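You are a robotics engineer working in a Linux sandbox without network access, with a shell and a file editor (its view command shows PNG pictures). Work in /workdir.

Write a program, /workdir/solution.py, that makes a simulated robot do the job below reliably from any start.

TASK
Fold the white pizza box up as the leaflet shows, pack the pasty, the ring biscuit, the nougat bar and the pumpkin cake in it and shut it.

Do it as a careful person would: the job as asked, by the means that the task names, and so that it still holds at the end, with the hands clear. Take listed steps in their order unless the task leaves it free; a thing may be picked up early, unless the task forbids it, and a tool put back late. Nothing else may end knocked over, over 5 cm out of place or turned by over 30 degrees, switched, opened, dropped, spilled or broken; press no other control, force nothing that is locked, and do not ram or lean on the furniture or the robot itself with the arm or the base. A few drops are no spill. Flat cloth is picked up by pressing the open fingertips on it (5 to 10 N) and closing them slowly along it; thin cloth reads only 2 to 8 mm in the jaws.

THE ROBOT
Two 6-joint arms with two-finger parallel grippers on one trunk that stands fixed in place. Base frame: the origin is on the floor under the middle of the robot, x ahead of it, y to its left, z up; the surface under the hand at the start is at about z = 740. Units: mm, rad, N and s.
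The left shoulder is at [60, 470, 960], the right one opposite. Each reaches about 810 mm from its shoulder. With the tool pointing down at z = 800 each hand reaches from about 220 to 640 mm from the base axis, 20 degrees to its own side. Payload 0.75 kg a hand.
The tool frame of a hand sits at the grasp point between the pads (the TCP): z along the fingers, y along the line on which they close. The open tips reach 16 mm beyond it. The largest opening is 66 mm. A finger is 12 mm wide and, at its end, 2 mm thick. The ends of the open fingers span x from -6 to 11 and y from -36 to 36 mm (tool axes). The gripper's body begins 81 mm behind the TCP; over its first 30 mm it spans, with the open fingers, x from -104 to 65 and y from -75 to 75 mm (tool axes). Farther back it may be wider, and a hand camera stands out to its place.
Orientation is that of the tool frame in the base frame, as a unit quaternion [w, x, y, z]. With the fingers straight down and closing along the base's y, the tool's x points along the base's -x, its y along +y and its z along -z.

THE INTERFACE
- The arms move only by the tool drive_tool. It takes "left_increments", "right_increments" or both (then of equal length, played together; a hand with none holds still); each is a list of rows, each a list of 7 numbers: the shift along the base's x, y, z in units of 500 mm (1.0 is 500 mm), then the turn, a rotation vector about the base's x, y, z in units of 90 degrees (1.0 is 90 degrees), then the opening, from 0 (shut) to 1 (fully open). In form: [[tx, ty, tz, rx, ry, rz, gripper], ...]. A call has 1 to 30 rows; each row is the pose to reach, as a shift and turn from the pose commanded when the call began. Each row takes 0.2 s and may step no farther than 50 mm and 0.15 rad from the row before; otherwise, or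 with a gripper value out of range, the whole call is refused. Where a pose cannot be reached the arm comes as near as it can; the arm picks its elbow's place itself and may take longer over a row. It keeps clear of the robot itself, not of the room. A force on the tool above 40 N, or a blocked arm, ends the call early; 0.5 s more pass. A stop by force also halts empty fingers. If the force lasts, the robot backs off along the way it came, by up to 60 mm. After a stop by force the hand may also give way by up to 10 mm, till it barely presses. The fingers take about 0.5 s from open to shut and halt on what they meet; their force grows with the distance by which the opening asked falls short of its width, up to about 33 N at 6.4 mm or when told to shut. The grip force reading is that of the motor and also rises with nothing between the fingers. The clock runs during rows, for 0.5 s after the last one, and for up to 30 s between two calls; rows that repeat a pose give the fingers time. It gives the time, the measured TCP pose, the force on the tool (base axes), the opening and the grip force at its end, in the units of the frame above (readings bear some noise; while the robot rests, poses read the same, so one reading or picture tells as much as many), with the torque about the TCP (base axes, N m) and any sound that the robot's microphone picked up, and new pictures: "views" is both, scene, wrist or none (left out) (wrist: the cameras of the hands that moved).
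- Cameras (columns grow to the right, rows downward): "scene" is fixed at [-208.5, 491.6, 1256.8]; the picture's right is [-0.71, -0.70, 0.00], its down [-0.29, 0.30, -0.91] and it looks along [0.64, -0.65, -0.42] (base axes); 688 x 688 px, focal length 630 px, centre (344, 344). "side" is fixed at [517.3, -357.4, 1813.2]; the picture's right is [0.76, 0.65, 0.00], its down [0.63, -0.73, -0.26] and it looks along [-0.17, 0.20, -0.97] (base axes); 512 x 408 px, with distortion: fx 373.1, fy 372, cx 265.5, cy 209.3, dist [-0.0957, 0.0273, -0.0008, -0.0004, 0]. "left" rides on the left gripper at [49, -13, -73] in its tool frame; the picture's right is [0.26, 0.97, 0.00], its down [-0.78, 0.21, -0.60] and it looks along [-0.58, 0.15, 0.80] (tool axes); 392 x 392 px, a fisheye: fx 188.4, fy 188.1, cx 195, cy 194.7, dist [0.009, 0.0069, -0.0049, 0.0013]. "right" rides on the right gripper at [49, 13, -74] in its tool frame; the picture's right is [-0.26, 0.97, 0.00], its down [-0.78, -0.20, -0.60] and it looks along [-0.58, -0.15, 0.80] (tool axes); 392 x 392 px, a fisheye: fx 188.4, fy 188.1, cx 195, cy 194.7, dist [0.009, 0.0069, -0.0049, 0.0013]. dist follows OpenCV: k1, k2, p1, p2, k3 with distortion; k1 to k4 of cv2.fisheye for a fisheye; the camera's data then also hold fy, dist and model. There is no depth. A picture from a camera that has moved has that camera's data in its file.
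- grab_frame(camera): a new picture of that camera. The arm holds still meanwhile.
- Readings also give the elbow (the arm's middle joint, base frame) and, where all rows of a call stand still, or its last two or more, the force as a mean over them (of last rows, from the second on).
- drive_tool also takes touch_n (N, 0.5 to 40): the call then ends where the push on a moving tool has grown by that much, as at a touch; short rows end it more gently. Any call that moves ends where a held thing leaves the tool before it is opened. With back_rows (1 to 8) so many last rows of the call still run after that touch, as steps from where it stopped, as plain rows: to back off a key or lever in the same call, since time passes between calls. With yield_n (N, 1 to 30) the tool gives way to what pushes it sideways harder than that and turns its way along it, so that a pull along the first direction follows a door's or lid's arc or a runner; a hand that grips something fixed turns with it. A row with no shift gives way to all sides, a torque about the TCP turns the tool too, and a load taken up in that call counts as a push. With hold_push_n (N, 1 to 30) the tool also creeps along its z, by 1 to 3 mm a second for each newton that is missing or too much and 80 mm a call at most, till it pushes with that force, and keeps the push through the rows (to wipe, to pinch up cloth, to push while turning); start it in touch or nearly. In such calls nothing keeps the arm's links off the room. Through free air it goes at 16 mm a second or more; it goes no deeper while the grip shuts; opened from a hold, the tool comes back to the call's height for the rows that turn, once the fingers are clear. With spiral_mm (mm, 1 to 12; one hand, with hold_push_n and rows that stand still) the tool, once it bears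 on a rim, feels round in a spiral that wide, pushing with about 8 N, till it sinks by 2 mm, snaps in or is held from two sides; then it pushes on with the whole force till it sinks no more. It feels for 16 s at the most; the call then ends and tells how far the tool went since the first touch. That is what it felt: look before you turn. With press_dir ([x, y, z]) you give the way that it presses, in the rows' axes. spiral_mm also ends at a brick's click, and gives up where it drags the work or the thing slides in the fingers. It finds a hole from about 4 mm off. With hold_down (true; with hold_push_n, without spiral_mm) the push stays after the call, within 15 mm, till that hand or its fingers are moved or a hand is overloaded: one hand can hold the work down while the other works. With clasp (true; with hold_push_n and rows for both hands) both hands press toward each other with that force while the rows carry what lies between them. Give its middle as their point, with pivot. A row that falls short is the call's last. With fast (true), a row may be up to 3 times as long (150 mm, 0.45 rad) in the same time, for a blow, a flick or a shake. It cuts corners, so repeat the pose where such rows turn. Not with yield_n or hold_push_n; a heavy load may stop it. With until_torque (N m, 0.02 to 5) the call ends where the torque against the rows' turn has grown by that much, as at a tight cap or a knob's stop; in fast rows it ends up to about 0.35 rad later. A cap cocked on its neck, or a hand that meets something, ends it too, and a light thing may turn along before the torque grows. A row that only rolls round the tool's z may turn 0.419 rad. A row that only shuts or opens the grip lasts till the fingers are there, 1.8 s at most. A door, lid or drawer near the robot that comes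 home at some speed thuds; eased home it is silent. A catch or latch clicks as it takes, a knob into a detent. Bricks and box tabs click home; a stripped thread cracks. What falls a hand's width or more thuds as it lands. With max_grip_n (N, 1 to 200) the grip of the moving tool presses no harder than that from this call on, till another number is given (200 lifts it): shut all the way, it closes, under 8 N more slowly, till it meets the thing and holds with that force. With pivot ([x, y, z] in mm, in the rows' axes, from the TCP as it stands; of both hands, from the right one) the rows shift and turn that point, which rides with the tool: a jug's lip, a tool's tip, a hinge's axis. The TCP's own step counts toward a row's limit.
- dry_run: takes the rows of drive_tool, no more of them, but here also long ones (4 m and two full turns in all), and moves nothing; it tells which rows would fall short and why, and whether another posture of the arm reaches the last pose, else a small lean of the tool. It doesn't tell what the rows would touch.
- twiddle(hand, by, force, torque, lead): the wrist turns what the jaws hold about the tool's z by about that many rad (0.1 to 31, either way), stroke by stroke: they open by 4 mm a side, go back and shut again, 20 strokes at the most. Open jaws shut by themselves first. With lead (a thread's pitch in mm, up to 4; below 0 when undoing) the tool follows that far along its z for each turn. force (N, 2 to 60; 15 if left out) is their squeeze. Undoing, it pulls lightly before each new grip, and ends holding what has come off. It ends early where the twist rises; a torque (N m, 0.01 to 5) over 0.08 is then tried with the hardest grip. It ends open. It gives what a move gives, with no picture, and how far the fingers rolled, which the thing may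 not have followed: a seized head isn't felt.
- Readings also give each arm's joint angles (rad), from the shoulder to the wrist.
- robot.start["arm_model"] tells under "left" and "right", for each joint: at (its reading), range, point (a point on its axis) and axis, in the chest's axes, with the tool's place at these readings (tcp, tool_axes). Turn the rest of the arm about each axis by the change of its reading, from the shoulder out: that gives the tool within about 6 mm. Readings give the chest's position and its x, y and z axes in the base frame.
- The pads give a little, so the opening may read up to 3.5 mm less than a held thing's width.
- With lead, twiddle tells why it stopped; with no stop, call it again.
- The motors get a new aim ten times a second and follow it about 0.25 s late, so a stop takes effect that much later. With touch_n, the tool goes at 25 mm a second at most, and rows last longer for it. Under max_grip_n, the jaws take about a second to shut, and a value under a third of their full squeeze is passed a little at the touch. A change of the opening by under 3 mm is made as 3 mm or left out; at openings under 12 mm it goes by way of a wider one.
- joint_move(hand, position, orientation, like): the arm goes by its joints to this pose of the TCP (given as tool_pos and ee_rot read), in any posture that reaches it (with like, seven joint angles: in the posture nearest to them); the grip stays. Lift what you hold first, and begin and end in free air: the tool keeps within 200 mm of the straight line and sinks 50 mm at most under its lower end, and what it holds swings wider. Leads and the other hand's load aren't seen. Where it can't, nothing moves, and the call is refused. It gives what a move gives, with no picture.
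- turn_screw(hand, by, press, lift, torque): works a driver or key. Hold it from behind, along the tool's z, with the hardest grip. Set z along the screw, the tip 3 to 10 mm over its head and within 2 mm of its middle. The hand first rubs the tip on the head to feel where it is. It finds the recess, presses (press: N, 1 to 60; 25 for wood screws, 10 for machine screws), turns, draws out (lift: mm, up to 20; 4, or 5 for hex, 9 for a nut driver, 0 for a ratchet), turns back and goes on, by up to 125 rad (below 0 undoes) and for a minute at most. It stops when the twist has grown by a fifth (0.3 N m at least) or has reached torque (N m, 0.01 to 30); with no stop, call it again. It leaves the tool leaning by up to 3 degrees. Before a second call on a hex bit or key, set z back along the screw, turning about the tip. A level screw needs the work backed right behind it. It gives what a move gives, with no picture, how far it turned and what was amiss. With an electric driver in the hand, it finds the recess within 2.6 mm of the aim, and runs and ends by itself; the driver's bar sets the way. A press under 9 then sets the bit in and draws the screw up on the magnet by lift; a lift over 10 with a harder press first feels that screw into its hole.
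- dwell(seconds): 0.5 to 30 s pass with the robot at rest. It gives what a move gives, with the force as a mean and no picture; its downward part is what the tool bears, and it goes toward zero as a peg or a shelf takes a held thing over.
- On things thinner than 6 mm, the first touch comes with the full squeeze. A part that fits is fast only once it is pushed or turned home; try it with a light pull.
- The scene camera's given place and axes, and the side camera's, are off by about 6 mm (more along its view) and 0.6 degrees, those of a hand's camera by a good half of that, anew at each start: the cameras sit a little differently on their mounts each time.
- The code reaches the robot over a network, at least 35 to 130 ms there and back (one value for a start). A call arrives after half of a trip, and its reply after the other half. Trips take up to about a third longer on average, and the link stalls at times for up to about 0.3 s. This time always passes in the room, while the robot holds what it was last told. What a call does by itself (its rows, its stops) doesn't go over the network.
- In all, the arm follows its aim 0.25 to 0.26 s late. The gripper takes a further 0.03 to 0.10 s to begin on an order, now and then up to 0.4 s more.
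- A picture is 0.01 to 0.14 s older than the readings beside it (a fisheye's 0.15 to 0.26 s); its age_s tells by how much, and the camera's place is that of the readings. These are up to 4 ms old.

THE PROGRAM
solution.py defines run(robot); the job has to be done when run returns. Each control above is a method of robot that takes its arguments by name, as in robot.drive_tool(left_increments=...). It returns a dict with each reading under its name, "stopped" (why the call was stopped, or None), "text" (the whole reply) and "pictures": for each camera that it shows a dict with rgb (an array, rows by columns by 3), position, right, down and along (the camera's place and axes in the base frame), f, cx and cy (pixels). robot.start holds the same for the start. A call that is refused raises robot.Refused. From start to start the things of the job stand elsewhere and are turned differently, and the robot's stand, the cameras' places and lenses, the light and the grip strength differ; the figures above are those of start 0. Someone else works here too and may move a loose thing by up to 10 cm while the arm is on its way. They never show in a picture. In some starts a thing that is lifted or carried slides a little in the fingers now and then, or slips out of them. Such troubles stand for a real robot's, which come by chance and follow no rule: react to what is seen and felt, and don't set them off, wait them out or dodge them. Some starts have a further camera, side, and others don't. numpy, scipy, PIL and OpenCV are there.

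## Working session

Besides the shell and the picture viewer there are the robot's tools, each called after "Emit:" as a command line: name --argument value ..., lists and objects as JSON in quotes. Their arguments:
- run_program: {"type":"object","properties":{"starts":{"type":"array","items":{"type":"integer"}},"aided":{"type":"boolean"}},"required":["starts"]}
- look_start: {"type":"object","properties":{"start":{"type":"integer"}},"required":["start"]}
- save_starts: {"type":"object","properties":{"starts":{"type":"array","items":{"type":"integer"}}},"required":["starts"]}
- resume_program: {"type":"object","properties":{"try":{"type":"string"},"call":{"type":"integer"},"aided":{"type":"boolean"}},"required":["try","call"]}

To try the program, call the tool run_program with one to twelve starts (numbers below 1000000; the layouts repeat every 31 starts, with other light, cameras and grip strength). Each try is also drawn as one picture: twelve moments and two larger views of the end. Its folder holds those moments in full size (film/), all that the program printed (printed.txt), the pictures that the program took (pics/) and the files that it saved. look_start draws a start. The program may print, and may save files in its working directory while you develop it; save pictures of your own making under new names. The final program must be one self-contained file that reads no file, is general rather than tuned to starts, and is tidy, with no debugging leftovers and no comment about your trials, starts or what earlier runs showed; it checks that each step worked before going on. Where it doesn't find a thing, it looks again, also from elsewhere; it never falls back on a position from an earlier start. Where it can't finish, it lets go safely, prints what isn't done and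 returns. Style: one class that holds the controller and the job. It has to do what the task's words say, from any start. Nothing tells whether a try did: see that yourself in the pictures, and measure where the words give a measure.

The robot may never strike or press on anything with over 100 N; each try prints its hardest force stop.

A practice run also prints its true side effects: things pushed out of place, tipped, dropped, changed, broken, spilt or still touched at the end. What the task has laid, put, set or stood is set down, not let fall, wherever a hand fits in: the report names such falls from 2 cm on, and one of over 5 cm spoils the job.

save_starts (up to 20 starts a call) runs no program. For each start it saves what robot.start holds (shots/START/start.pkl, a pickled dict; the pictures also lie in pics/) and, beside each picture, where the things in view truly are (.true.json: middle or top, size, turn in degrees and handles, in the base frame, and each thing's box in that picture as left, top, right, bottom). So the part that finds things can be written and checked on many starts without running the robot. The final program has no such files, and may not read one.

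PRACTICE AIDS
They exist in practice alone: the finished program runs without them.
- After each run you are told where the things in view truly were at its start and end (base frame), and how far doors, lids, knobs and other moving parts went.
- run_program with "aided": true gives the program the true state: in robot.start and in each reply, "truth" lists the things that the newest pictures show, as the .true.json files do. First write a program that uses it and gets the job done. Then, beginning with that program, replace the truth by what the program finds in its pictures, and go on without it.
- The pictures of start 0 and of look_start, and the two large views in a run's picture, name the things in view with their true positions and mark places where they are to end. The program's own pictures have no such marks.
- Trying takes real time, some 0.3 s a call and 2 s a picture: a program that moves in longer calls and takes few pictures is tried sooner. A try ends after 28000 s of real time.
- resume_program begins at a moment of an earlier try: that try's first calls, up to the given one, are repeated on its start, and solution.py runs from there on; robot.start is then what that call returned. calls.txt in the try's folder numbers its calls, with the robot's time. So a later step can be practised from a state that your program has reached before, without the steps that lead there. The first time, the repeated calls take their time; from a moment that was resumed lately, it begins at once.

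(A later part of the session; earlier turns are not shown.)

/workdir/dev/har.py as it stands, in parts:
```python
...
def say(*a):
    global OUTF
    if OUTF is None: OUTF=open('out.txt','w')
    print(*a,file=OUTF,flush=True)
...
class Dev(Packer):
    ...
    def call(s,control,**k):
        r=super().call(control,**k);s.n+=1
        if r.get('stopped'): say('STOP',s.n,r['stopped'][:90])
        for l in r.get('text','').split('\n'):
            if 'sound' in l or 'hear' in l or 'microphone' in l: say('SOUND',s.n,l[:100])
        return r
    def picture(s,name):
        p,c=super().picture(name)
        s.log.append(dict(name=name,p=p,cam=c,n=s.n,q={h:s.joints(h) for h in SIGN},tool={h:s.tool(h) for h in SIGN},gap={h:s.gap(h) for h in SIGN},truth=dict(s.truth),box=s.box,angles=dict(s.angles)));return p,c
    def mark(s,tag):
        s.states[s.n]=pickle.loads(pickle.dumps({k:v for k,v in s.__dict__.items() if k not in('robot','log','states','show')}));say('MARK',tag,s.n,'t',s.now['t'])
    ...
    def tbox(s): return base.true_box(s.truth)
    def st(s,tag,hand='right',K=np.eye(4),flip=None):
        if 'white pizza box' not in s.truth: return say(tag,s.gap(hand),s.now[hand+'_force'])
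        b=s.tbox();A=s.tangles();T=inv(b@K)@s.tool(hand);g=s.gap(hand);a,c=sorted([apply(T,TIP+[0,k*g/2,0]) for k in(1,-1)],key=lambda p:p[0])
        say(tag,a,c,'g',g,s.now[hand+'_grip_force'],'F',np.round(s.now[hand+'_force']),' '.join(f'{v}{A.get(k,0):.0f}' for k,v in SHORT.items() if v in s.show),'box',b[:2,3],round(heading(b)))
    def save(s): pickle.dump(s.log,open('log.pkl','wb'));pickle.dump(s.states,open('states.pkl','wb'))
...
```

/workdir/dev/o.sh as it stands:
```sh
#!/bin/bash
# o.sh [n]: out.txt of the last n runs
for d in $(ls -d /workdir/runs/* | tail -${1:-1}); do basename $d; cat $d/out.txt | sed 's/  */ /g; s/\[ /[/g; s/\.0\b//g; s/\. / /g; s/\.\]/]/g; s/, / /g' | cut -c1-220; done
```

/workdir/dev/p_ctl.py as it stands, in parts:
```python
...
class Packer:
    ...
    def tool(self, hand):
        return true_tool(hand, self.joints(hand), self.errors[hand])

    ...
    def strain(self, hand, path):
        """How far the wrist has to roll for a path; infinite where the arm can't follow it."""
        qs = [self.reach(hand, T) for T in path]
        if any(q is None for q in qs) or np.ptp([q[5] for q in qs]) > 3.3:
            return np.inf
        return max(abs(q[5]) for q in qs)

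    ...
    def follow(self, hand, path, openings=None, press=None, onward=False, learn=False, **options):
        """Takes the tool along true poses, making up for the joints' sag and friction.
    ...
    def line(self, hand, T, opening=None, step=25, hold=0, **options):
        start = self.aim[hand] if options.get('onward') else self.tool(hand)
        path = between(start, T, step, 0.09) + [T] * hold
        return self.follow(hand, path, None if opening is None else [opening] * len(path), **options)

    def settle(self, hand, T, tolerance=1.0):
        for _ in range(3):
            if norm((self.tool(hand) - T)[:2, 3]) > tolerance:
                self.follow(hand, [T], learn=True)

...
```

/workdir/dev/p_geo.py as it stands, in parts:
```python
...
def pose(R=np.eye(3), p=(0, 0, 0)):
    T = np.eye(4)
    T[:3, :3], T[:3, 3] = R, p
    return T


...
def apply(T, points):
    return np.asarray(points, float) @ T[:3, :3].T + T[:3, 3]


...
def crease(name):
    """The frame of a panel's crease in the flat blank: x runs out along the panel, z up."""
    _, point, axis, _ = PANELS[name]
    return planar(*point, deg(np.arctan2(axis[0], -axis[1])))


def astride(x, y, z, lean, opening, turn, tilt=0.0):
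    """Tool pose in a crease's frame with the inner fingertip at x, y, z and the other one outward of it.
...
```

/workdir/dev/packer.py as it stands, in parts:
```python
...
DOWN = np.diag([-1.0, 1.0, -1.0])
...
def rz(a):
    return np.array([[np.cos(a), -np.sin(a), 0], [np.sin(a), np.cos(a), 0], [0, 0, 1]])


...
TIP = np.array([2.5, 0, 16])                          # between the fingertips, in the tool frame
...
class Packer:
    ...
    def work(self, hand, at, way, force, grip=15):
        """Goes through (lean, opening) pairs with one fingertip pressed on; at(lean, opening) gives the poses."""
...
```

Emit:
resume_program --try "044_start1" --call 256 --aided true

```text
start 1: the program ran to its end; ended at 559 s after 12 calls; force stops 1, the hardest at 49 N; side effects: bake box front is still touched; bake box inner is still touched; picture: runs/045_start1/film.png
truly, at the start (base frame, mm): white pizza box middle [369.0, -197.0, 741.0], turned 172.0 degrees; pasty middle [497.0, 80.0, 754.0], turned -160.0 degrees; white pizza box inside top [369.0, -199.0, 742.0], turned 172.0 degrees; ring biscuit middle [487.0, 157.0, 753.0], turned -164.0 degrees; nougat bar middle [452.0, 218.0, 753.0], turned -167.0 degrees; pumpkin cake middle [446.0, 276.0, 754.0], turned -162.0 degrees; white pizza box front wall middle [385.0, -77.0, 741.0], turned to -0.0 degrees (shut 90.0, open 0.0); white pizza box wall top middle [389.0, -49.0, 741.0], turned to -0.0 degrees (shut 90.0, open 0.0); white pizza box right front ear middle [270.0, -61.0, 741.0], turned to -0.0 degrees (shut 90.0, open 0.0); white pizza box inner wall middle [393.0, -22.0, 741.0], turned to 0.0 degrees (shut 90.0, open 0.0); baking sheet middle [470.0, 175.0, 744.0], turned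 -164.0 degrees; white pizza box right side middle [253.0, -181.0, 741.0], turned to 0.0 degrees (shut 90.0, open 0.0); white pizza box left front ear middle [501.0, -92.0, 741.0], turned to -0.0 degrees (shut 90.0, open 0.0); white pizza box left side middle [484.0, -213.0, 741.0], turned to 0.0 degrees (shut 90.0, open 0.0); white pizza box back wall middle [352.0, -317.0, 741.0], turned to -0.0 degrees (shut 90.0, open 0.0); white pizza box right back ear middle [237.0, -301.0, 741.0], turned to 0.0 degrees (shut 90.0, open 0.0)
truly, at the end (base frame, mm): white pizza box middle [369.0, -232.0, 741.0], turned 175.0 degrees; pasty middle [497.0, 80.0, 754.0], turned -160.0 degrees; white pizza box inside top [369.0, -234.0, 743.0], turned 175.0 degrees; ring biscuit middle [487.0, 157.0, 753.0], turned -164.0 degrees; nougat bar middle [452.0, 218.0, 753.0], turned -167.0 degrees; pumpkin cake middle [446.0, 276.0, 754.0], turned -162.0 degrees; white pizza box left front ear middle [440.0, -145.0, 767.0], turned to 90.0 degrees (shut 90.0, open 0.0); white pizza box inner wall middle [377.0, -142.0, 770.0], turned to 122.5 degrees (shut 90.0, open 0.0); white pizza box front wall middle [377.0, -137.0, 767.0], turned to 90.5 degrees (shut 90.0, open 0.0); white pizza box wall top middle [377.0, -140.0, 794.0], turned to 57.0 degrees (shut 90.0, open 0.0); white pizza box left side middle [461.0, -240.0, 767.0], turned to 88.0 degrees (shut 90.0, open 0.0); white pizza box right side middle [278.0, -225.0, 767.0], turned to 88.0 degrees (shut 90.0, open 0.0); white pizza box left back ear middle [426.0, -335.0, 767.0], turned to 79.4 degrees (shut 90.0, open 0.0); white pizza box back wall middle [359.0, -353.0, 741.0], turned to -0.0 degrees (shut 90.0, open 0.0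); white pizza box right back ear middle [296.0, -327.0, 768.0], turned to 74.5 degrees (shut 90.0, open 0.0); box leaflet middle [626.0, -268.0, 873.0], turned -93.0 degrees
truly, parts that move: white pizza box front wall turns from 90 (shut) to 0 (open) degrees: -0 at the start, -0 to 90.7 on the way, 90.5 at the end; white pizza box wall top turns from 90 (shut) to 0 (open) degrees: -0 at the start, -0 to 57 on the way, 57 at the end; white pizza box right front ear turns from 90 (shut) to 0 (open) degrees: -0 at the start, -0 to -0 on the way, -0 at the end; white pizza box inner wall turns from 90 (shut) to 0 (open) degrees: 0 at the start, 0 to 125.3 on the way, 122.5 at the end; white pizza box right side turns from 90 (shut) to 0 (open) degrees: 0 at the start, 0 to 88 on the way, 88 at the end; white pizza box left front ear turns from 90 (shut) to 0 (open) degrees: -0 at the start, -0 to 90 on the way, 90 at the end; white pizza box left side turns from 90 (shut) to 0 (open) degrees: 0 at the start, 0 to 88.1 on the way, 88 at the end; white pizza box back wall turns from 90 (shut) to 0 (open) degrees: -0 at the start, -4.9 to 0.4 on the way, -0 at the end
```

```bash
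cd /workdir; dev/o.sh
```

```text
045_start1
R55 [-29.6 -45.8 3.2] [3.8 -45.1 50.5] g 57.9 25.9 F [5 6 30] Ls88 Rs88 Lf90 Rf90 F91 A49 B116 box [371 -230] -5
STOP 258 stopped in row 4 (right hand): the force on the tool passed its limit at 49 N (the reading
R60 [-26.7 -44.8 3.8] [1.6 -43.5 52.8] g 56.6 21.4 F [0 -0 4] Ls88 Rs88 Lf90 Rf90 F90 A57 B112 box [371 -231] -6
MARK r60 258 t 538.5
cage [-24.4 -45.5 4.2] [9.1 -42.7 5.6] g 33.6 0.1 F [-3 2 11] Ls88 Rs88 Lf90 Rf90 F90 A47 B122 box [370 -233] -6
lifted [-22.9 -48.2 14.3] [11.2 -46.6 15.5] g 34.2 0 F [3 3 -1] Ls88 Rs88 Lf90 Rf90 F90 A56 B124 box [367 -238] -8
18 [-6.1 -50 16.8] [12 -48.8 17.6] g 18.2 0 F [-0 -1 0] Ls88 Rs88 Lf90 Rf90 F90 A57 B122 box [364 -238] -9
L gone [-14.2 -51.2 16.7] [2 -51 17.5] g 16.3 1.5 F [0 0 1] Ls88 Rs88 Lf90 Rf90 F90 A41 B125 box [368 -231] -6
MARK cage 265 t 553.6
g14 [-10.8 -51.4 15.1] [1.6 -51.4 15.7] g 12.5 3.4 F [-3 -2 0] Ls88 Rs88 Lf90 Rf90 F90 A48 B125 box [368 -233] -5
g10 [-5.5 -50.3 16.6] [1.5 -50.3 16.9] g 7 8.6 F [2 2 0] Ls88 Rs88 Lf90 Rf90 F90 A57 B123 box [371 -231] -5
g6 [-5 -50.5 15.1] [1.7 -50.5 15.4] g 6.7 22.1 F [-2 -3 -0] Ls88 Rs88 Lf90 Rf90 F90 A57 B122 box [369 -232] -5
MARK shut 268 t 558.8
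```

```bash
cd /workdir
cat > solution.py <<'E'
import sys; sys.path.insert(0,'/workdir/dev')
from har import *
@main
def run(robot):
    c=Dev(robot,('044_start1',256));h='right';l='left';c.show=('F','A','B','Lf','Rf','Ls','Rs');KF=crease('front wall')
    K=c.box@KF;turn=1 if (K@astride(0,0,0,0,0,1))[0,0]<0 else -1
    R=lambda r,g,z=0,a=30:K@astride(-a,-45,2+z,r,g,turn)
    c.follow(h,[R(52.5,58),R(55,58),R(55,58),R(55,58)],[48]*4,press=23,max_grip_n=33,persist=True);c.st(f'R55',h,KF)
    c.work(h,R,[(55,58),(52,66),(30,66)],10);c.st('open',h,KF)
    c.line(h,R(10,66,20));c.line(h,R(0,66,85));c.st('R up',l,KF);c.mark('up');c.picture('scene')
    K=c.tbox()@KF
    def P(z,g=30,x=-4):
        Rm=K[:3,:3]@rz(np.pi*w)@DOWN;return pose(Rm,apply(K,[x,-50,z])-Rm@TIP)
    w=min((0,1),key=lambda k:c.strain(h,[c.tool(h),pose(K[:3,:3]@rz(np.pi*k)@DOWN,apply(K,[0,-50,100]))]));say('w',w)
    c.line(h,P(80),30);c.line(h,P(64),learn=True);c.settle(h,P(63));c.st('over',h,KF)
    for f in(3,8,13,18,23):
        c.follow(h,[P(55)]*3,press=f);c.st(f'press{f}',h,KF)
    c.line(h,P(70));c.st('off',h,KF);c.mark('pressed')
    c.line(l,c.tool(l),40,hold=2);c.st('L open',l,KF)
E
```

```text
(no output)
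```

Emit:
resume_program --try "044_start1" --call 256 --aided true

```text
start 1: the program ran to its end; ended at 557 s after 14 calls; force stops 0; side effects: bake box inner is still touched; picture: runs/046_start1/film.png
truly, at the start (base frame, mm): white pizza box middle [369.0, -197.0, 741.0], turned 172.0 degrees; pasty middle [497.0, 80.0, 754.0], turned -160.0 degrees; white pizza box inside top [369.0, -199.0, 742.0], turned 172.0 degrees; ring biscuit middle [487.0, 157.0, 753.0], turned -164.0 degrees; nougat bar middle [452.0, 218.0, 753.0], turned -167.0 degrees; pumpkin cake middle [446.0, 276.0, 754.0], turned -162.0 degrees; white pizza box front wall middle [385.0, -77.0, 741.0], turned to -0.0 degrees (shut 90.0, open 0.0); white pizza box wall top middle [389.0, -49.0, 741.0], turned to -0.0 degrees (shut 90.0, open 0.0); white pizza box right front ear middle [270.0, -61.0, 741.0], turned to -0.0 degrees (shut 90.0, open 0.0); white pizza box inner wall middle [393.0, -22.0, 741.0], turned to 0.0 degrees (shut 90.0, open 0.0); baking sheet middle [470.0, 175.0, 744.0], turned -164.0 degrees; white pizza box right side middle [253.0, -181.0, 741.0], turned to 0.0 degrees (shut 90.0, open 0.0); white pizza box left front ear middle [501.0, -92.0, 741.0], turned to -0.0 degrees (shut 90.0, open 0.0); white pizza box left side middle [484.0, -213.0, 741.0], turned to 0.0 degrees (shut 90.0, open 0.0); white pizza box back wall middle [352.0, -317.0, 741.0], turned to -0.0 degrees (shut 90.0, open 0.0); white pizza box right back ear middle [237.0, -301.0, 741.0], turned to 0.0 degrees (shut 90.0, open 0.0)
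truly, at the end (base frame, mm): white pizza box middle [369.0, -237.0, 741.0], turned 170.0 degrees; pasty middle [497.0, 80.0, 754.0], turned -160.0 degrees; white pizza box inside top [369.0, -238.0, 743.0], turned 170.0 degrees; ring biscuit middle [487.0, 157.0, 753.0], turned -164.0 degrees; nougat bar middle [452.0, 218.0, 753.0], turned -167.0 degrees; pumpkin cake middle [446.0, 276.0, 754.0], turned -162.0 degrees; white pizza box right front ear middle [322.0, -134.0, 768.0], turned to 89.1 degrees (shut 90.0, open 0.0); white pizza box wall top middle [386.0, -139.0, 794.0], turned to 32.4 degrees (shut 90.0, open 0.0); white pizza box inner wall middle [382.0, -161.0, 783.0], turned to 95.4 degrees (shut 90.0, open 0.0); white pizza box left front ear middle [447.0, -155.0, 768.0], turned to 89.1 degrees (shut 90.0, open 0.0); white pizza box front wall middle [385.0, -140.0, 767.0], turned to 84.7 degrees (shut 90.0, open 0.0); white pizza box right side middle [278.0, -221.0, 767.0], turned to 87.5 degrees (shut 90.0, open 0.0); white pizza box left side middle [460.0, -252.0, 767.0], turned to 87.5 degrees (shut 90.0, open 0.0); white pizza box right back ear middle [287.0, -324.0, 768.0], turned to 74.6 degrees (shut 90.0, open 0.0); white pizza box left back ear middle [417.0, -344.0, 768.0], turned to 79.5 degrees (shut 90.0, open 0.0); box leaflet middle [626.0, -268.0, 873.0], turned -93.0 degrees
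truly, parts that move: white pizza box front wall turns from 90 (shut) to 0 (open) degrees: -0 at the start, -0 to 90.6 on the way, 84.7 at the end; white pizza box wall top turns from 90 (shut) to 0 (open) degrees: -0 at the start, -0 to 57.3 on the way, 32.4 at the end; white pizza box right front ear turns from 90 (shut) to 0 (open) degrees: -0 at the start, -0 to 89.1 on the way, 89.1 at the end; white pizza box inner wall turns from 90 (shut) to 0 (open) degrees: 0 at the start, 0 to 125.3 on the way, 95.4 at the end; white pizza box right side turns from 90 (shut) to 0 (open) degrees: 0 at the start, 0 to 88.1 on the way, 87.5 at the end; white pizza box left front ear turns from 90 (shut) to 0 (open) degrees: -0 at the start, -0 to 90 on the way, 89.1 at the end; white pizza box left side turns from 90 (shut) to 0 (open) degrees: 0 at the start, 0 to 88.1 on the way, 87.5 at the end; white pizza box back wall turns from 90 (shut) to 0 (open) degrees: -0 at the start, -4.1 to -0 on the way, -0.5 at the end
```

```bash
cd /workdir; dev/o.sh
```

```text
046_start1
R55 [-29.6 -45.8 3.2] [3.9 -45.2 50.4] g 57.9 25.9 F [4 5 28] Ls88 Rs88 Lf90 Rf90 F91 A49 B116 box [371 -230] -5
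open [-28.8 -45.6 3.5] [27.4 -42.8 36.1] g 65 0 F [-2 -0 9] Ls88 Rs88 Lf90 Rf90 F90 A41 B124 box [372 -231] -5
R up [-4.4 51.3 28.2] [2.7 51.1 25.3] g 7.7 10.3 F [-1 4 -2] Ls88 Rs88 Lf90 Rf90 F90 A56 B123 box [369 -239] -8
MARK up 260 t 542.5
w 0
over [-3.9 -63.6 63.5] [-3.8 -33.5 63.4] g 30.1 0 F [-4 -3 -1] Ls88 Rs88 Lf90 Rf90 F90 A57 B122 box [370 -240] -8
press3 [-1.6 -31.7 52.6] [-1.1 -61.8 52.4] g 30.1 0.1 F [-4 -4 2] Ls88 Rs88 Lf90 Rf90 F90 A57 B122 box [370 -240] -9
press8 [-3.8 -30.1 50.9] [-3.2 -60.2 50.6] g 30.1 0.1 F [3 3 0] Ls88 Rs88 Lf90 Rf90 F90 A57 B122 box [370 -240] -9
press13 [-5.3 -30 50.1] [-4.7 -60.1 49.8] g 30.1 0 F [0 -0 0] Ls88 Rs88 Lf90 Rf90 F90 A57 B122 box [370 -240] -9
press18 [-5.6 -29.4 48.7] [-5.1 -59.5 48.4] g 30.1 0 F [-0 -0 1] Ls88 Rs88 Lf90 Rf90 F90 A57 B122 box [370 -240] -9
press23 [-8 -26.9 42.2] [-7.5 -57 41.5] g 30.1 0 F [1 1 2] Ls88 Rs88 Lf90 Rf90 F90 A57 B122 box [370 -240] -9
off [-1.9 -32.3 71.3] [-1.3 -62.4 71.3] g 30.1 0 F [-0 -0 -1] Ls88 Rs88 Lf90 Rf90 F90 A57 B122 box [370 -240] -9
MARK pressed 269 t 555.4
L open [-24.9 51.9 40.9] [11.8 52.1 25.7] g 39.7 0 F [4 -8 -0] Ls88 Rs88 Lf89 Rf90 F85 A32 B95 box [369 -237] -10
```

```bash
cd /workdir; ls runs/046_start1/film runs/046_start1/pics; cat dev/mont.py; grep -n "def true_box" -A12 dev/base.py; python3 - <<'E'
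from PIL import Image
import glob
fs=sorted(glob.glob('runs/046_start1/film/*'));print(Image.open(fs[0]).size)
im=Image.new('RGB',(1500,1000))
for i,f in enumerate([fs[j] for j in(3,6,8,9,10,11)]):
    a=Image.open(f);w=a.size[0];im.paste(a.crop((int(w*.28),int(w*.35),int(w*.68),int(w*.75))).resize((500,500),Image.LANCZOS),(i%3*500,i//3*500))
im.save('dev/m1.png')
E
```

```text
runs/046_start1/film:
00_534s.png
01_534s.png
02_534s.png
03_543s.png
04_543s.png
05_543s.png
06_543s.png
07_543s.png
08_543s.png
09_557s.png
10_557s.png
11_557s.png

runs/046_start1/pics:
322_scene.json
322_scene.png
import sys,cv2,numpy as np
def mont(files,out,cols,size=None,labels=None):
    ims=[]
    for i,f in enumerate(files):
        im=cv2.imread(f) if isinstance(f,str) else f.copy()
        if size: im=cv2.resize(im,size,interpolation=cv2.INTER_AREA if im.shape[1]>size[0] else cv2.INTER_CUBIC)
        lab=labels[i] if labels else (f[-30:] if isinstance(f,str) else str(i))
        cv2.putText(im,lab,(3,12),0,0.4,(0,0,0),3);cv2.putText(im,lab,(3,12),0,0.4,(0,255,255),1)
        ims.append(im)
    h=max(i.shape[0] for i in ims);w=max(i.shape[1] for i in ims)
    rows=(len(ims)+cols-1)//cols
    M=np.zeros((rows*h,cols*w,3),np.uint8)
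    for k,im in enumerate(ims): M[k//cols*h:k//cols*h+im.shape[0],k%cols*w:k%cols*w+im.shape[1]]=im
    cv2.imwrite(out,M)
if __name__=='__main__':
    out=sys.argv[1];cols=int(sys.argv[2]);sz=sys.argv[3]
    size=None if sz=='0' else tuple(map(int,sz.split('x')))
    mont(sys.argv[4:],out,cols,size)
154:def true_box(T):
155-    b=T['white pizza box'];a=rad(b['yaw']-180)
156-    if 'white pizza box inner wall' in T and abs(T['white pizza box inner wall']['centre'][2]-741)<1 and 'white pizza box back wall' in T:
157-        d=np.array(T['white pizza box inner wall']['pivot'][:2])-T['white pizza box back wall']['pivot'][:2];a=np.arctan2(d[1],d[0])-np.pi/2
158-    return pose(rz(a),[b['centre'][0],b['centre'][1],TABLE])
(640, 400)
```

View /workdir/dev/m1.png

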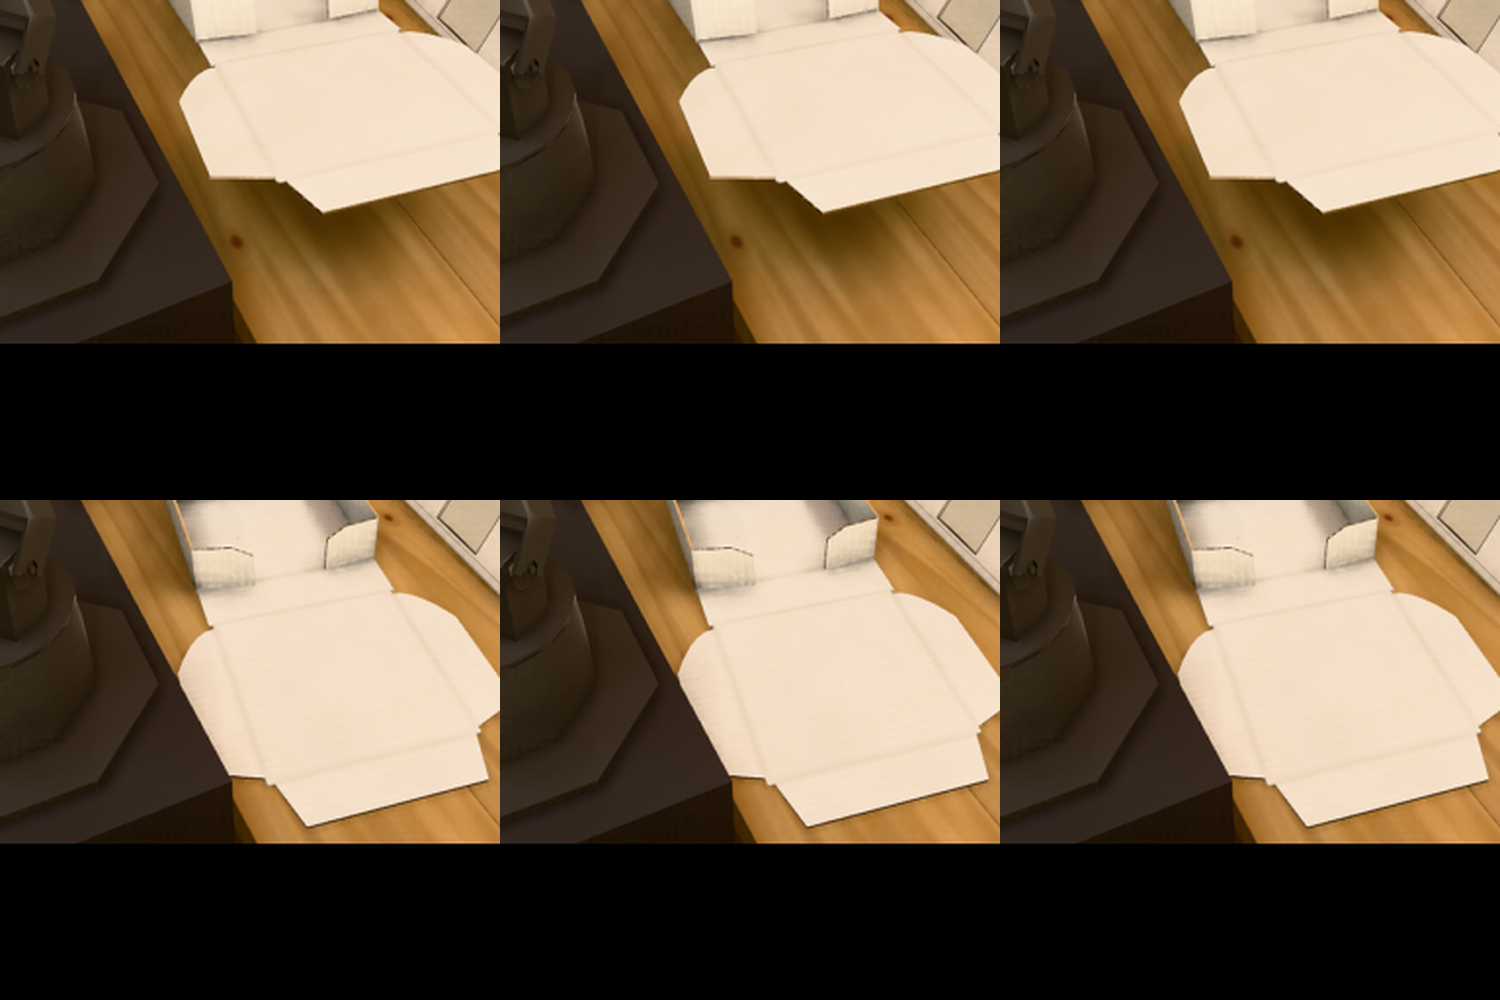

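```bash
cd /workdir
cat > solution.py <<'E'
import sys; sys.path.insert(0,'/workdir/dev')
from har import *
@main
def run(robot):
    c=Dev(robot,('040_start1',238));h='right';l='left';c.show=('F','A','B','Lf','Rf','Ls','Rs');KF=crease('front wall')
    K=c.box@KF;turn=1 if (K@astride(0,0,0,0,0,1))[0,0]<0 else -1
    R=lambda r,g,z=0,a=30:K@astride(-a,-45,2+z,r,g,turn)
    L=lambda x,z,g:K@astride(x,50,z,-30,g,-turn,15)
    beyond=np.zeros(3)
    def left(W):
        nonlocal beyond
        for w in W:
            T=L(*w);c.line(l,pose(p=beyond)@T,w[2],step=5,hold=1,press=5,onward=True);beyond=np.clip(beyond+.6*(T-c.tool(l))[:3,3],-22,22);c.st(f'L{w}',l,KF)
    left([(-32,58,50),(-30,48,48),(-27,42,44),(-23,37,40),(-20,34,38),(-18,32,36)])
    c.work(h,R,[(32,54),(42,60),(50,62)],20);c.st('R',h,KF);c.mark('leant')
    c.follow(h,[R(50,58)]*3,[48]*3,press=22,max_grip_n=33,persist=True);c.st(f'R50',h,KF)
    c.follow(h,[R(52.5,58),R(55,58),R(55,58),R(55,58)],[48]*4,press=22,max_grip_n=33,persist=True);c.st(f'R55',h,KF)
    c.call('dwell',seconds=3);c.st('dwell',h,KF);c.mark('bent')
    c.work(h,R,[(55,58),(52,65),(40,60),(18,45),(6,35),(2,33)],14);c.st('cage',h,KF)
    c.line(l,L(-26,48,44),44,step=6);c.line(l,L(-18,85,44),44);c.st('L gone',h,KF);c.mark('cage')
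    S=lambda g,z,x=1.5:K@astride(x-g,-45,z,1,g,turn)
    c.line(h,S(32,8),32);c.st('lifted',h,KF)
    for g in(24,16,10,6):
        c.line(h,S(g,8),g-1,hold=1,max_grip_n=25);c.st(f'g{g}',h,KF)
    c.mark('shut')
    c.line(h,S(6.5,8),0,hold=1,max_grip_n=8);c.st('light',h,KF)
    P=lambda z,x=-5:L(x-1.5,z+1,3)
    c.line(l,P(75),3);c.line(l,P(64),learn=True);c.settle(l,P(63));c.st('over',l,KF);c.mark('over')
    for f in(3,7,11,15):
        c.follow(l,[P(55)]*3,press=f);c.st(f'press{f}',l,KF)
    c.line(l,P(75));c.st('off',h,KF);c.mark('pressed')
E
```

```text
(no output)
```

Emit:
resume_program --try "040_start1" --call 238 --aided true

```text
start 1: the program ran to its end; ended at 552 s after 26 calls; force stops 0; side effects: bake box is still touched; bake box front is still touched; bake box inner is still touched; picture: runs/047_start1/film.png
truly, at the start (base frame, mm): white pizza box middle [369.0, -197.0, 741.0], turned 172.0 degrees; pasty middle [497.0, 80.0, 754.0], turned -160.0 degrees; white pizza box inside top [369.0, -199.0, 742.0], turned 172.0 degrees; ring biscuit middle [487.0, 157.0, 753.0], turned -164.0 degrees; nougat bar middle [452.0, 218.0, 753.0], turned -167.0 degrees; pumpkin cake middle [446.0, 276.0, 754.0], turned -162.0 degrees; white pizza box front wall middle [385.0, -77.0, 741.0], turned to -0.0 degrees (shut 90.0, open 0.0); white pizza box wall top middle [389.0, -49.0, 741.0], turned to -0.0 degrees (shut 90.0, open 0.0); white pizza box right front ear middle [270.0, -61.0, 741.0], turned to -0.0 degrees (shut 90.0, open 0.0); white pizza box inner wall middle [393.0, -22.0, 741.0], turned to 0.0 degrees (shut 90.0, open 0.0); baking sheet middle [470.0, 175.0, 744.0], turned -164.0 degrees; white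 pizza box right side middle [253.0, -181.0, 741.0], turned to 0.0 degrees (shut 90.0, open 0.0); white pizza box left front ear middle [501.0, -92.0, 741.0], turned to -0.0 degrees (shut 90.0, open 0.0); white pizza box left side middle [484.0, -213.0, 741.0], turned to 0.0 degrees (shut 90.0, open 0.0); white pizza box back wall middle [352.0, -317.0, 741.0], turned to -0.0 degrees (shut 90.0, open 0.0); white pizza box right back ear middle [237.0, -301.0, 741.0], turned to 0.0 degrees (shut 90.0, open 0.0)
truly, at the end (base frame, mm): white pizza box middle [373.0, -220.0, 745.0], turned 176.0 degrees; pasty middle [497.0, 80.0, 754.0], turned -160.0 degrees; white pizza box inside top [373.0, -221.0, 746.0], turned 176.0 degrees; ring biscuit middle [487.0, 157.0, 753.0], turned -164.0 degrees; nougat bar middle [452.0, 218.0, 753.0], turned -167.0 degrees; pumpkin cake middle [446.0, 276.0, 754.0], turned -162.0 degrees; white pizza box left front ear middle [443.0, -132.0, 773.0], turned to 89.6 degrees (shut 90.0, open 0.0); white pizza box front wall middle [380.0, -124.0, 770.0], turned to 89.9 degrees (shut 90.0, open 0.0); white pizza box inner wall middle [379.0, -138.0, 778.0], turned to 126.4 degrees (shut 90.0, open 0.0); white pizza box wall top middle [379.0, -125.0, 798.0], turned to 25.9 degrees (shut 90.0, open 0.0); white pizza box left side middle [465.0, -227.0, 774.0], turned to 87.5 degrees (shut 90.0, open 0.0); white pizza box right side middle [281.0, -212.0, 767.0], turned to 87.5 degrees (shut 90.0, open 0.0); white pizza box left back ear middle [430.0, -322.0, 774.0], turned to 79.5 degrees (shut 90.0, open 0.0); white pizza box right back ear middle [299.0, -314.0, 770.0], turned to 74.5 degrees (shut 90.0, open 0.0); white pizza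 box back wall middle [364.0, -340.0, 746.0], turned to -0.3 degrees (shut 90.0, open 0.0); box leaflet middle [626.0, -268.0, 873.0], turned -93.0 degrees
truly, parts that move: white pizza box front wall turns from 90 (shut) to 0 (open) degrees: -0 at the start, -0 to 90.9 on the way, 89.9 at the end; white pizza box wall top turns from 90 (shut) to 0 (open) degrees: -0 at the start, -0 to 55.4 on the way, 25.9 at the end; white pizza box right front ear turns from 90 (shut) to 0 (open) degrees: -0 at the start, -0 to 98.9 on the way, 89.6 at the end; white pizza box inner wall turns from 90 (shut) to 0 (open) degrees: 0 at the start, 0 to 129.5 on the way, 126.4 at the end; white pizza box right side turns from 90 (shut) to 0 (open) degrees: 0 at the start, 0 to 87.5 on the way, 87.5 at the end; white pizza box left front ear turns from 90 (shut) to 0 (open) degrees: -0 at the start, -0 to 98.8 on the way, 89.6 at the end; white pizza box left side turns from 90 (shut) to 0 (open) degrees: 0 at the start, 0 to 87.5 on the way, 87.5 at the end; white pizza box back wall turns from 90 (shut) to 0 (open) degrees: -0 at the start, -0.8 to -0 on the way, -0.3 at the end
```

```bash
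cd /workdir; dev/o.sh
```

```text
047_start1
L(-32 58 50) [-31.4 50.2 63 ] [12.3 43.4 37.9] g 50.9 1.7 F [0 -3 8] Ls78 Rs78 Lf97 Rf97 F90 A4 B78 box [375 -235] -2
L(-30 48 48) [-32.1 50.2 56.2] [10.1 43.8 31.5] g 49.3 4.2 F [-2 1 10] Ls81 Rs81 Lf98 Rf98 F90 A5 B89 box [375 -235] -2
L(-27 42 44) [-32.8 50.1 54.2] [6.3 43.7 30.6] g 46.1 4.7 F [-1 -6 12] Ls82 Rs82 Lf99 Rf99 F91 A5 B92 box [375 -235] -2
L(-23 37 40) [-20.6 49.6 31.7] [14.9 44.1 11.2] g 41.3 3.4 F [-0 -7 7] Ls86 Rs86 Lf90 Rf90 F90 A18 B128 box [375 -234] -2
L(-20 34 38) [-20.6 51.1 31 ] [13.2 46.4 11.5] g 39.4 2.7 F [0 -9 4] Ls87 Rs87 Lf90 Rf90 F90 A20 B128 box [375 -234] -3
L(-18 32 36) [-19.6 50.2 30.7] [12.9 45.4 12 ] g 37.8 3.2 F [1 -11 3] Ls87 Rs87 Lf90 Rf90 F90 A20 B129 box [374 -234] -3
R [-29.7 -45.6 3.2] [8.7 -45.2 48.3] g 59.2 0.1 F [1 -2 23] Ls87 Rs87 Lf90 Rf90 F90 A21 B130 box [374 -234] -3
MARK leant 245 t 521.9
R50 [-30.4 -45.6 2.7] [7.2 -45.4 47.6] g 58.6 24.5 F [-3 -4 28] Ls87 Rs87 Lf90 Rf90 F91 A28 B126 box [374 -233] -3
R55 [-30.4 -46.2 2.9] [3.1 -45.6 50.2] g 57.9 23.8 F [3 3 25] Ls87 Rs87 Lf92 Rf92 F91 A53 B102 box [373 -231] -4
dwell [-30.3 -46.2 2.8] [2.9 -45.6 50.2] g 57.9 23.2 F [4 4 26] Ls87 Rs87 Lf92 Rf92 F91 A55 B100 box [373 -231] -4
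MARK bent 248 t 528
cage [-29 -44.3 2.8] [5.2 -42.7 4.2] g 34.2 0 F [-2 1 17] Ls87 Rs87 Lf90 Rf90 F90 A38 B117 box [373 -229] -5
L gone [-29.2 -44.3 2.9] [5.3 -42.6 4.2] g 34.6 0.1 F [-2 1 16] Ls87 Rs87 Lf90 Rf90 F89 A35 B114 box [373 -229] -5
MARK cage 251 t 534.7
lifted [-29.1 -44.5 6.9] [2.8 -42.9 7.4] g 32 1 F [2 0 -2] Ls87 Rs87 Lf90 Rf90 F89 A34 B114 box [374 -231] -5
g24 [-26.5 -45.3 8.1] [1.6 -44.2 8.6] g 28.2 13.7 F [-4 -3 -0] Ls87 Rs87 Lf90 Rf90 F90 A28 B125 box [374 -229] -4
g16 [-26.4 -44.7 8.6] [1.1 -43.7 9.1] g 27.5 26.2 F [-0 -0 -0] Ls87 Rs87 Lf90 Rf90 F90 A27 B126 box [375 -224] -4
g10 [-25.5 -45.1 7.3] [2 -44 7.8] g 27.5 25.8 F [2 2 0] Ls87 Rs87 Lf90 Rf90 F90 A26 B126 box [374 -221] -4
g6 [-26.1 -45.5 7.8] [1.4 -44.4 8.3] g 27.5 25.7 F [-3 -3 -0] Ls87 Rs87 Lf90 Rf90 F90 A26 B126 box [375 -220] -4
MARK shut 256 t 541.6
light [-26 -45.1 7 ] [1.7 -44.1 7.5] g 27.8 9 F [-3 -1 -2] Ls87 Rs87 Lf90 Rf90 F90 A26 B126 box [374 -221] -4
over [-20.3 49.8 65.8] [-17.3 49.4 64.1] g 3.5 0 F [-1 3 -0] Ls87 Rs87 Lf90 Rf90 F90 A26 B126 box [375 -221] -4
MARK over 259 t 545.5
press3 [-18.9 50.1 54 ] [-16.1 49.8 52.4] g 3.2 0.1 F [-2 7 4] Ls87 Rs87 Lf90 Rf90 F90 A26 B126 box [375 -221] -4
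press7 [-18.7 50.3 53.7] [-15.9 50 52.2] g 3.2 0 F [3 -4 2] Ls87 Rs87 Lf90 Rf90 F90 A26 B126 box [375 -221] -4
press11 [-17.5 50.4 52.7] [-15.3 50.2 51.5] g 2.6 0.1 F [3 -7 8] Ls88 Rs87 Lf90 Rf90 F90 A26 B126 box [375 -221] -4
press15 [-17.1 49.6 52.6] [-14.8 49.3 51.4] g 2.6 0 F [1 -4 10] Ls88 Rs88 Lf90 Rf90 F90 A26 B126 box [374 -221] -4
off [-25.5 -45.6 7.8] [2.3 -44.6 8.3] g 27.8 8.9 F [-1 0 -0] Ls88 Rs88 Lf90 Rf90 F90 A26 B126 box [373 -220] -4
MARK pressed 264 t 551.5
```

```bash
cd /workdir
cat > solution.py <<'E'
import sys; sys.path.insert(0,'/workdir/dev')
from har import *
@main
def run(robot):
    c=Dev(robot,('047_start1',248));h='right';l='left';c.show=('F','A','B','Lf','Rf','Ls','Rs');KF=crease('front wall')
    K=c.box@KF;turn=1 if (K@astride(0,0,0,0,0,1))[0,0]<0 else -1
    R=lambda r,g,z=0,a=30:K@astride(-a,-45,2+z,r,g,turn)
    L=lambda x,z,g:K@astride(x,50,z,-30,g,-turn,15)
    c.line(l,L(-16,30,26),26,hold=1,press=3,max_grip_n=8);c.st('L hold',l,KF)
    c.work(h,R,[(55,58),(52,65),(40,62),(18,48),(6,39),(2,38)],14);c.st('cage',h,KF)
    S=lambda g,z,x=2.5:K@astride(x-g,-45,z,1,g,turn)
    c.line(h,S(38,25,6),38);c.st('lifted',h,KF);c.st('L',l,KF)
    c.line(h,S(22,24),22,max_grip_n=30);c.st('g22',h,KF)
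    c.line(l,L(-24,40,44),44,step=6);c.line(l,L(-18,85,44),44);c.st('L gone',h,KF);c.mark('cage')
    for g,z in((18,20),(14,17),(10,14),(6,11),(2,8),(0,5)):
        c.line(h,S(max(g,6),z),g,hold=1,press=3,max_grip_n=30,onward=True);c.st(f'g{g}',h,KF)
    c.mark('shut')
    c.line(h,S(6.5,6),0,hold=1,max_grip_n=8);c.st('light',h,KF)
    P=lambda z,x=-4:L(x-1.5,z+1,3)
    c.line(l,P(75),3);c.line(l,P(64),learn=True);c.settle(l,P(63));c.st('over',l,KF);c.mark('over')
    for f in(3,7,11,15):
        c.follow(l,[P(55)]*3,press=f);c.st(f'press{f}',l,KF)
    c.line(l,P(75));c.st('off',h,KF);c.mark('pressed')
E
```

```text
(no output)
```

Emit:
resume_program --try "047_start1" --call 248 --aided true

```text
start 1: the program ran to its end; ended at 556 s after 20 calls; force stops 0; side effects: bake box front is still touched; bake box inner is still touched; picture: runs/048_start1/film.png
truly, at the start (base frame, mm): white pizza box middle [369.0, -197.0, 741.0], turned 172.0 degrees; pasty middle [497.0, 80.0, 754.0], turned -160.0 degrees; white pizza box inside top [369.0, -199.0, 742.0], turned 172.0 degrees; ring biscuit middle [487.0, 157.0, 753.0], turned -164.0 degrees; nougat bar middle [452.0, 218.0, 753.0], turned -167.0 degrees; pumpkin cake middle [446.0, 276.0, 754.0], turned -162.0 degrees; white pizza box front wall middle [385.0, -77.0, 741.0], turned to -0.0 degrees (shut 90.0, open 0.0); white pizza box wall top middle [389.0, -49.0, 741.0], turned to -0.0 degrees (shut 90.0, open 0.0); white pizza box right front ear middle [270.0, -61.0, 741.0], turned to -0.0 degrees (shut 90.0, open 0.0); white pizza box inner wall middle [393.0, -22.0, 741.0], turned to 0.0 degrees (shut 90.0, open 0.0); baking sheet middle [470.0, 175.0, 744.0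], turned -164.0 degrees; white pizza box right side middle [253.0, -181.0, 741.0], turned to 0.0 degrees (shut 90.0, open 0.0); white pizza box left front ear middle [501.0, -92.0, 741.0], turned to -0.0 degrees (shut 90.0, open 0.0); white pizza box left side middle [484.0, -213.0, 741.0], turned to 0.0 degrees (shut 90.0, open 0.0); white pizza box back wall middle [352.0, -317.0, 741.0], turned to -0.0 degrees (shut 90.0, open 0.0); white pizza box right back ear middle [237.0, -301.0, 741.0], turned to 0.0 degrees (shut 90.0, open 0.0)
truly, at the end (base frame, mm): white pizza box middle [374.0, -227.0, 741.0], turned 176.0 degrees; pasty middle [497.0, 80.0, 754.0], turned -160.0 degrees; white pizza box inside top [374.0, -228.0, 742.0], turned 176.0 degrees; ring biscuit middle [487.0, 157.0, 753.0], turned -164.0 degrees; nougat bar middle [452.0, 218.0, 753.0], turned -167.0 degrees; pumpkin cake middle [446.0, 276.0, 754.0], turned -162.0 degrees; white pizza box left front ear middle [443.0, -138.0, 767.0], turned to 90.0 degrees (shut 90.0, open 0.0); white pizza box inner wall middle [380.0, -137.0, 770.0], turned to 121.4 degrees (shut 90.0, open 0.0); white pizza box front wall middle [380.0, -131.0, 767.0], turned to 90.5 degrees (shut 90.0, open 0.0); white pizza box wall top middle [380.0, -134.0, 793.0], turned to 58.1 degrees (shut 90.0, open 0.0); white pizza box left side middle [466.0, -233.0, 767.0], turned to 88.1 degrees (shut 90.0, open 0.0); white pizza box right side middle [282.0, -220.0, 767.0], turned to 88.1 degrees (shut 90.0, open 0.0); white pizza box left back ear middle [432.0, -329.0, 767.0], turned to 79.4 degrees (shut 90.0, open 0.0); white pizza box right back ear middle [302.0, -322.0, 767.0], turned to 74.5 degrees (shut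 90.0, open 0.0); white pizza box back wall middle [366.0, -347.0, 741.0], turned to -0.0 degrees (shut 90.0, open 0.0); box leaflet middle [626.0, -268.0, 873.0], turned -93.0 degrees
truly, parts that move: white pizza box front wall turns from 90 (shut) to 0 (open) degrees: -0 at the start, -0 to 90.9 on the way, 90.5 at the end; white pizza box wall top turns from 90 (shut) to 0 (open) degrees: -0 at the start, -0 to 58.1 on the way, 58.1 at the end; white pizza box right front ear turns from 90 (shut) to 0 (open) degrees: -0 at the start, -0 to 98.9 on the way, 90 at the end; white pizza box inner wall turns from 90 (shut) to 0 (open) degrees: 0 at the start, 0 to 129.5 on the way, 121.4 at the end; white pizza box right side turns from 90 (shut) to 0 (open) degrees: 0 at the start, 0 to 88.1 on the way, 88.1 at the end; white pizza box left front ear turns from 90 (shut) to 0 (open) degrees: -0 at the start, -0 to 98.8 on the way, 90 at the end; white pizza box left side turns from 90 (shut) to 0 (open) degrees: 0 at the start, 0 to 88.1 on the way, 88.1 at the end; white pizza box back wall turns from 90 (shut) to 0 (open) degrees: -0 at the start, -0.1 to 0.1 on the way, -0 at the end
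```

```bash
cd /workdir; dev/o.sh
```

```text
048_start1
L hold [-18.8 49.8 29.3] [5.5 47.2 15.9] g 27.8 0.9 F [-3 4 1] Ls87 Rs87 Lf92 Rf92 F91 A57 B99 box [373 -231] -4
cage [-29.2 -45.4 2.7] [8.1 -44.2 4.3] g 37.4 0.1 F [-2 1 17] Ls87 Rs87 Lf90 Rf90 F89 A39 B111 box [373 -230] -4
lifted [-30 -47.5 23.8] [8 -45.4 24.5] g 38.1 0 F [4 3 -2] Ls87 Rs87 Lf90 Rf90 F89 A39 B111 box [372 -230] -5
L [-20.8 50.1 29.1] [3.2 47.9 15.9] g 27.5 0.4 F [-2 5 2] Ls87 Rs87 Lf90 Rf90 F89 A39 B111 box [372 -230] -5
g22 [-17.7 -46.7 24.5] [3.1 -45.6 24.9] g 20.8 2.3 F [2 0 1] Ls87 Rs87 Lf90 Rf90 F90 A39 B117 box [371 -229] -5
L gone [-17.7 -46.7 24.4] [2.8 -45.6 24.7] g 20.5 1.4 F [2 1 0] Ls87 Rs87 Lf90 Rf90 F90 A39 B118 box [371 -229] -5
MARK cage 254 t 537.9
g18 [-14.7 -45.9 19 ] [2.3 -45 19.3] g 17 2.3 F [-2 -1 2] Ls88 Rs88 Lf90 Rf90 F90 A40 B124 box [372 -229] -5
g14 [-11.7 -46 15.8] [2.7 -45.8 16.1] g 14.4 1.1 F [1 0 2] Ls88 Rs88 Lf90 Rf90 F90 A47 B122 box [375 -229] -3
g10 [-7.7 -47 13.7] [1.6 -47 13.9] g 9.3 6.9 F [-5 -3 2] Ls88 Rs88 Lf90 Rf90 F90 A52 B124 box [375 -230] -2
g6 [-5.5 -46.3 13.5] [1.5 -46.4 13.6] g 7 13.6 F [-6 -5 5] Ls88 Rs88 Lf90 Rf90 F90 A56 B123 box [376 -230] -2
g2 [-5.3 -46.5 13.4] [1.7 -46.6 13.5] g 7 13.8 F [-7 -7 11] Ls88 Rs88 Lf90 Rf90 F90 A57 B122 box [376 -230] -2
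g0 [-5.6 -46.5 13.2] [1.3 -46.5 13.4] g 7 13.9 F [-6 -6 14] Ls88 Rs88 Lf90 Rf90 F90 A57 B122 box [377 -229] -2
MARK shut 260 t 545.4
light [-5.4 -46.9 12.5] [1.6 -46.9 12.7] g 7 13.4 F [-4 -2 6] Ls88 Rs88 Lf90 Rf90 F90 A58 B122 box [377 -229] -2
over [-11 50.6 66.6] [-5.2 49.8 63.4] g 6.7 0 F [-2 6 -0] Ls88 Rs88 Lf90 Rf90 F90 A58 B122 box [377 -229] -2
MARK over 263 t 549.3
press3 [-8.9 49.5 56.2] [-7.5 49.3 55.4] g 1.6 0 F [-1 2 5] Ls88 Rs88 Lf90 Rf90 F90 A58 B122 box [377 -229] -2
press7 [-9.6 51 55.2] [-8.7 50.9 54.7] g 1 0 F [-1 1 8] Ls88 Rs88 Lf90 Rf90 F90 A58 B122 box [376 -229] -3
press11 [-9.1 50.9 55 ] [-8.6 50.8 54.7] g 0.6 0.1 F [2 -4 15] Ls88 Rs88 Lf90 Rf90 F90 A58 B122 box [376 -229] -3
press15 [-8.8 50.8 54.9] [-8.5 50.8 54.7] g 0.3 0 F [-0 0 17] Ls88 Rs88 Lf90 Rf90 F90 A58 B121 box [376 -229] -3
off [-4.7 -46 12.7] [2.3 -45.8 12.9] g 7 14.4 F [-2 0 5] Ls88 Rs88 Lf90 Rf90 F90 A58 B121 box [374 -227] -4
MARK pressed 268 t 555.5
```

```bash
cd /workdir
cat > solution.py <<'E'
import sys; sys.path.insert(0,'/workdir/dev')
from har import *
@main
def run(robot):
    c=Dev(robot,('048_start1',260));h='right';l='left';c.show=('F','A','B','Lf','Rf','Ls','Rs');KF=crease('front wall')
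    K=c.tbox()@KF;turn=1 if (K@astride(0,0,0,0,0,1))[0,0]<0 else -1
    L=lambda x,z,g:K@astride(x,50,z,-30,g,-turn,15)
    S=lambda g,z,x=1.5:K@astride(x-g,-46,z,1,g,turn)
    c.line(h,S(9,13),9,hold=3,max_grip_n=5);c.st('light',h,KF)
    K=c.tbox()@KF
    P=lambda z,x=-3:L(x,z,0)
    c.line(l,P(75),0);c.line(l,P(64),learn=True);c.settle(l,P(62));c.st('over',l,KF);c.mark('over')
    for f in(3,7,11,15,19):
        c.follow(l,[P(55)]*3,press=f);c.st(f'press{f}',l,KF)
    c.st('R',h,KF);c.picture('right');c.line(l,P(75));c.st('off',h,KF);c.mark('pressed')
E
```

```text
(no output)
```

Emit:
resume_program --try "048_start1" --call 260 --aided true

```text
start 1: the program ran to its end; ended at 559 s after 10 calls; force stops 0; side effects: bake box front is still touched; bake box inner is still touched; picture: runs/049_start1/film.png
truly, at the start (base frame, mm): white pizza box middle [369.0, -197.0, 741.0], turned 172.0 degrees; pasty middle [497.0, 80.0, 754.0], turned -160.0 degrees; white pizza box inside top [369.0, -199.0, 742.0], turned 172.0 degrees; ring biscuit middle [487.0, 157.0, 753.0], turned -164.0 degrees; nougat bar middle [452.0, 218.0, 753.0], turned -167.0 degrees; pumpkin cake middle [446.0, 276.0, 754.0], turned -162.0 degrees; white pizza box front wall middle [385.0, -77.0, 741.0], turned to -0.0 degrees (shut 90.0, open 0.0); white pizza box wall top middle [389.0, -49.0, 741.0], turned to -0.0 degrees (shut 90.0, open 0.0); white pizza box right front ear middle [270.0, -61.0, 741.0], turned to -0.0 degrees (shut 90.0, open 0.0); white pizza box inner wall middle [393.0, -22.0, 741.0], turned to 0.0 degrees (shut 90.0, open 0.0); baking sheet middle [470.0, 175.0, 744.0], turned -164.0 degrees; white pizza box right side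 middle [253.0, -181.0, 741.0], turned to 0.0 degrees (shut 90.0, open 0.0); white pizza box left front ear middle [501.0, -92.0, 741.0], turned to -0.0 degrees (shut 90.0, open 0.0); white pizza box left side middle [484.0, -213.0, 741.0], turned to 0.0 degrees (shut 90.0, open 0.0); white pizza box back wall middle [352.0, -317.0, 741.0], turned to -0.0 degrees (shut 90.0, open 0.0); white pizza box right back ear middle [237.0, -301.0, 741.0], turned to 0.0 degrees (shut 90.0, open 0.0)
truly, at the end (base frame, mm): white pizza box middle [377.0, -230.0, 741.0], turned 178.0 degrees; pasty middle [497.0, 80.0, 754.0], turned -160.0 degrees; white pizza box inside top [377.0, -231.0, 743.0], turned 178.0 degrees; ring biscuit middle [487.0, 157.0, 753.0], turned -164.0 degrees; nougat bar middle [452.0, 218.0, 753.0], turned -167.0 degrees; pumpkin cake middle [446.0, 276.0, 754.0], turned -162.0 degrees; white pizza box left front ear middle [443.0, -139.0, 768.0], turned to 90.0 degrees (shut 90.0, open 0.0); white pizza box front wall middle [380.0, -134.0, 767.0], turned to 90.5 degrees (shut 90.0, open 0.0); white pizza box inner wall middle [380.0, -140.0, 770.0], turned to 122.5 degrees (shut 90.0, open 0.0); white pizza box wall top middle [380.0, -137.0, 794.0], turned to 54.9 degrees (shut 90.0, open 0.0); white pizza box left side middle [469.0, -233.0, 767.0], turned to 88.0 degrees (shut 90.0, open 0.0); white pizza box right side middle [285.0, -227.0, 767.0], turned to 88.0 degrees (shut 90.0, open 0.0); white pizza box left back ear middle [438.0, -330.0, 767.0], turned to 79.4 degrees (shut 90.0, open 0.0); white pizza box right back ear middle [308.0, -328.0, 767.0], turned to 74.5 degrees (shut 90.0, open 0.0); white pizza box back wall middle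 [373.0, -351.0, 741.0], turned to 0.1 degrees (shut 90.0, open 0.0); box leaflet middle [626.0, -268.0, 873.0], turned -93.0 degrees
truly, parts that move: white pizza box front wall turns from 90 (shut) to 0 (open) degrees: -0 at the start, -0 to 90.6 on the way, 90.5 at the end; white pizza box wall top turns from 90 (shut) to 0 (open) degrees: -0 at the start, -0 to 57.4 on the way, 54.9 at the end; white pizza box right front ear turns from 90 (shut) to 0 (open) degrees: -0 at the start, -0 to -0 on the way, -0 at the end; white pizza box inner wall turns from 90 (shut) to 0 (open) degrees: 0 at the start, 0 to 124.5 on the way, 122.5 at the end; white pizza box right side turns from 90 (shut) to 0 (open) degrees: 0 at the start, 0 to 88 on the way, 88 at the end; white pizza box left front ear turns from 90 (shut) to 0 (open) degrees: -0 at the start, -0 to 90 on the way, 90 at the end; white pizza box left side turns from 90 (shut) to 0 (open) degrees: 0 at the start, 0 to 88 on the way, 88 at the end; white pizza box back wall turns from 90 (shut) to 0 (open) degrees: -0 at the start, -0 to 0.3 on the way, 0.1 at the end
```

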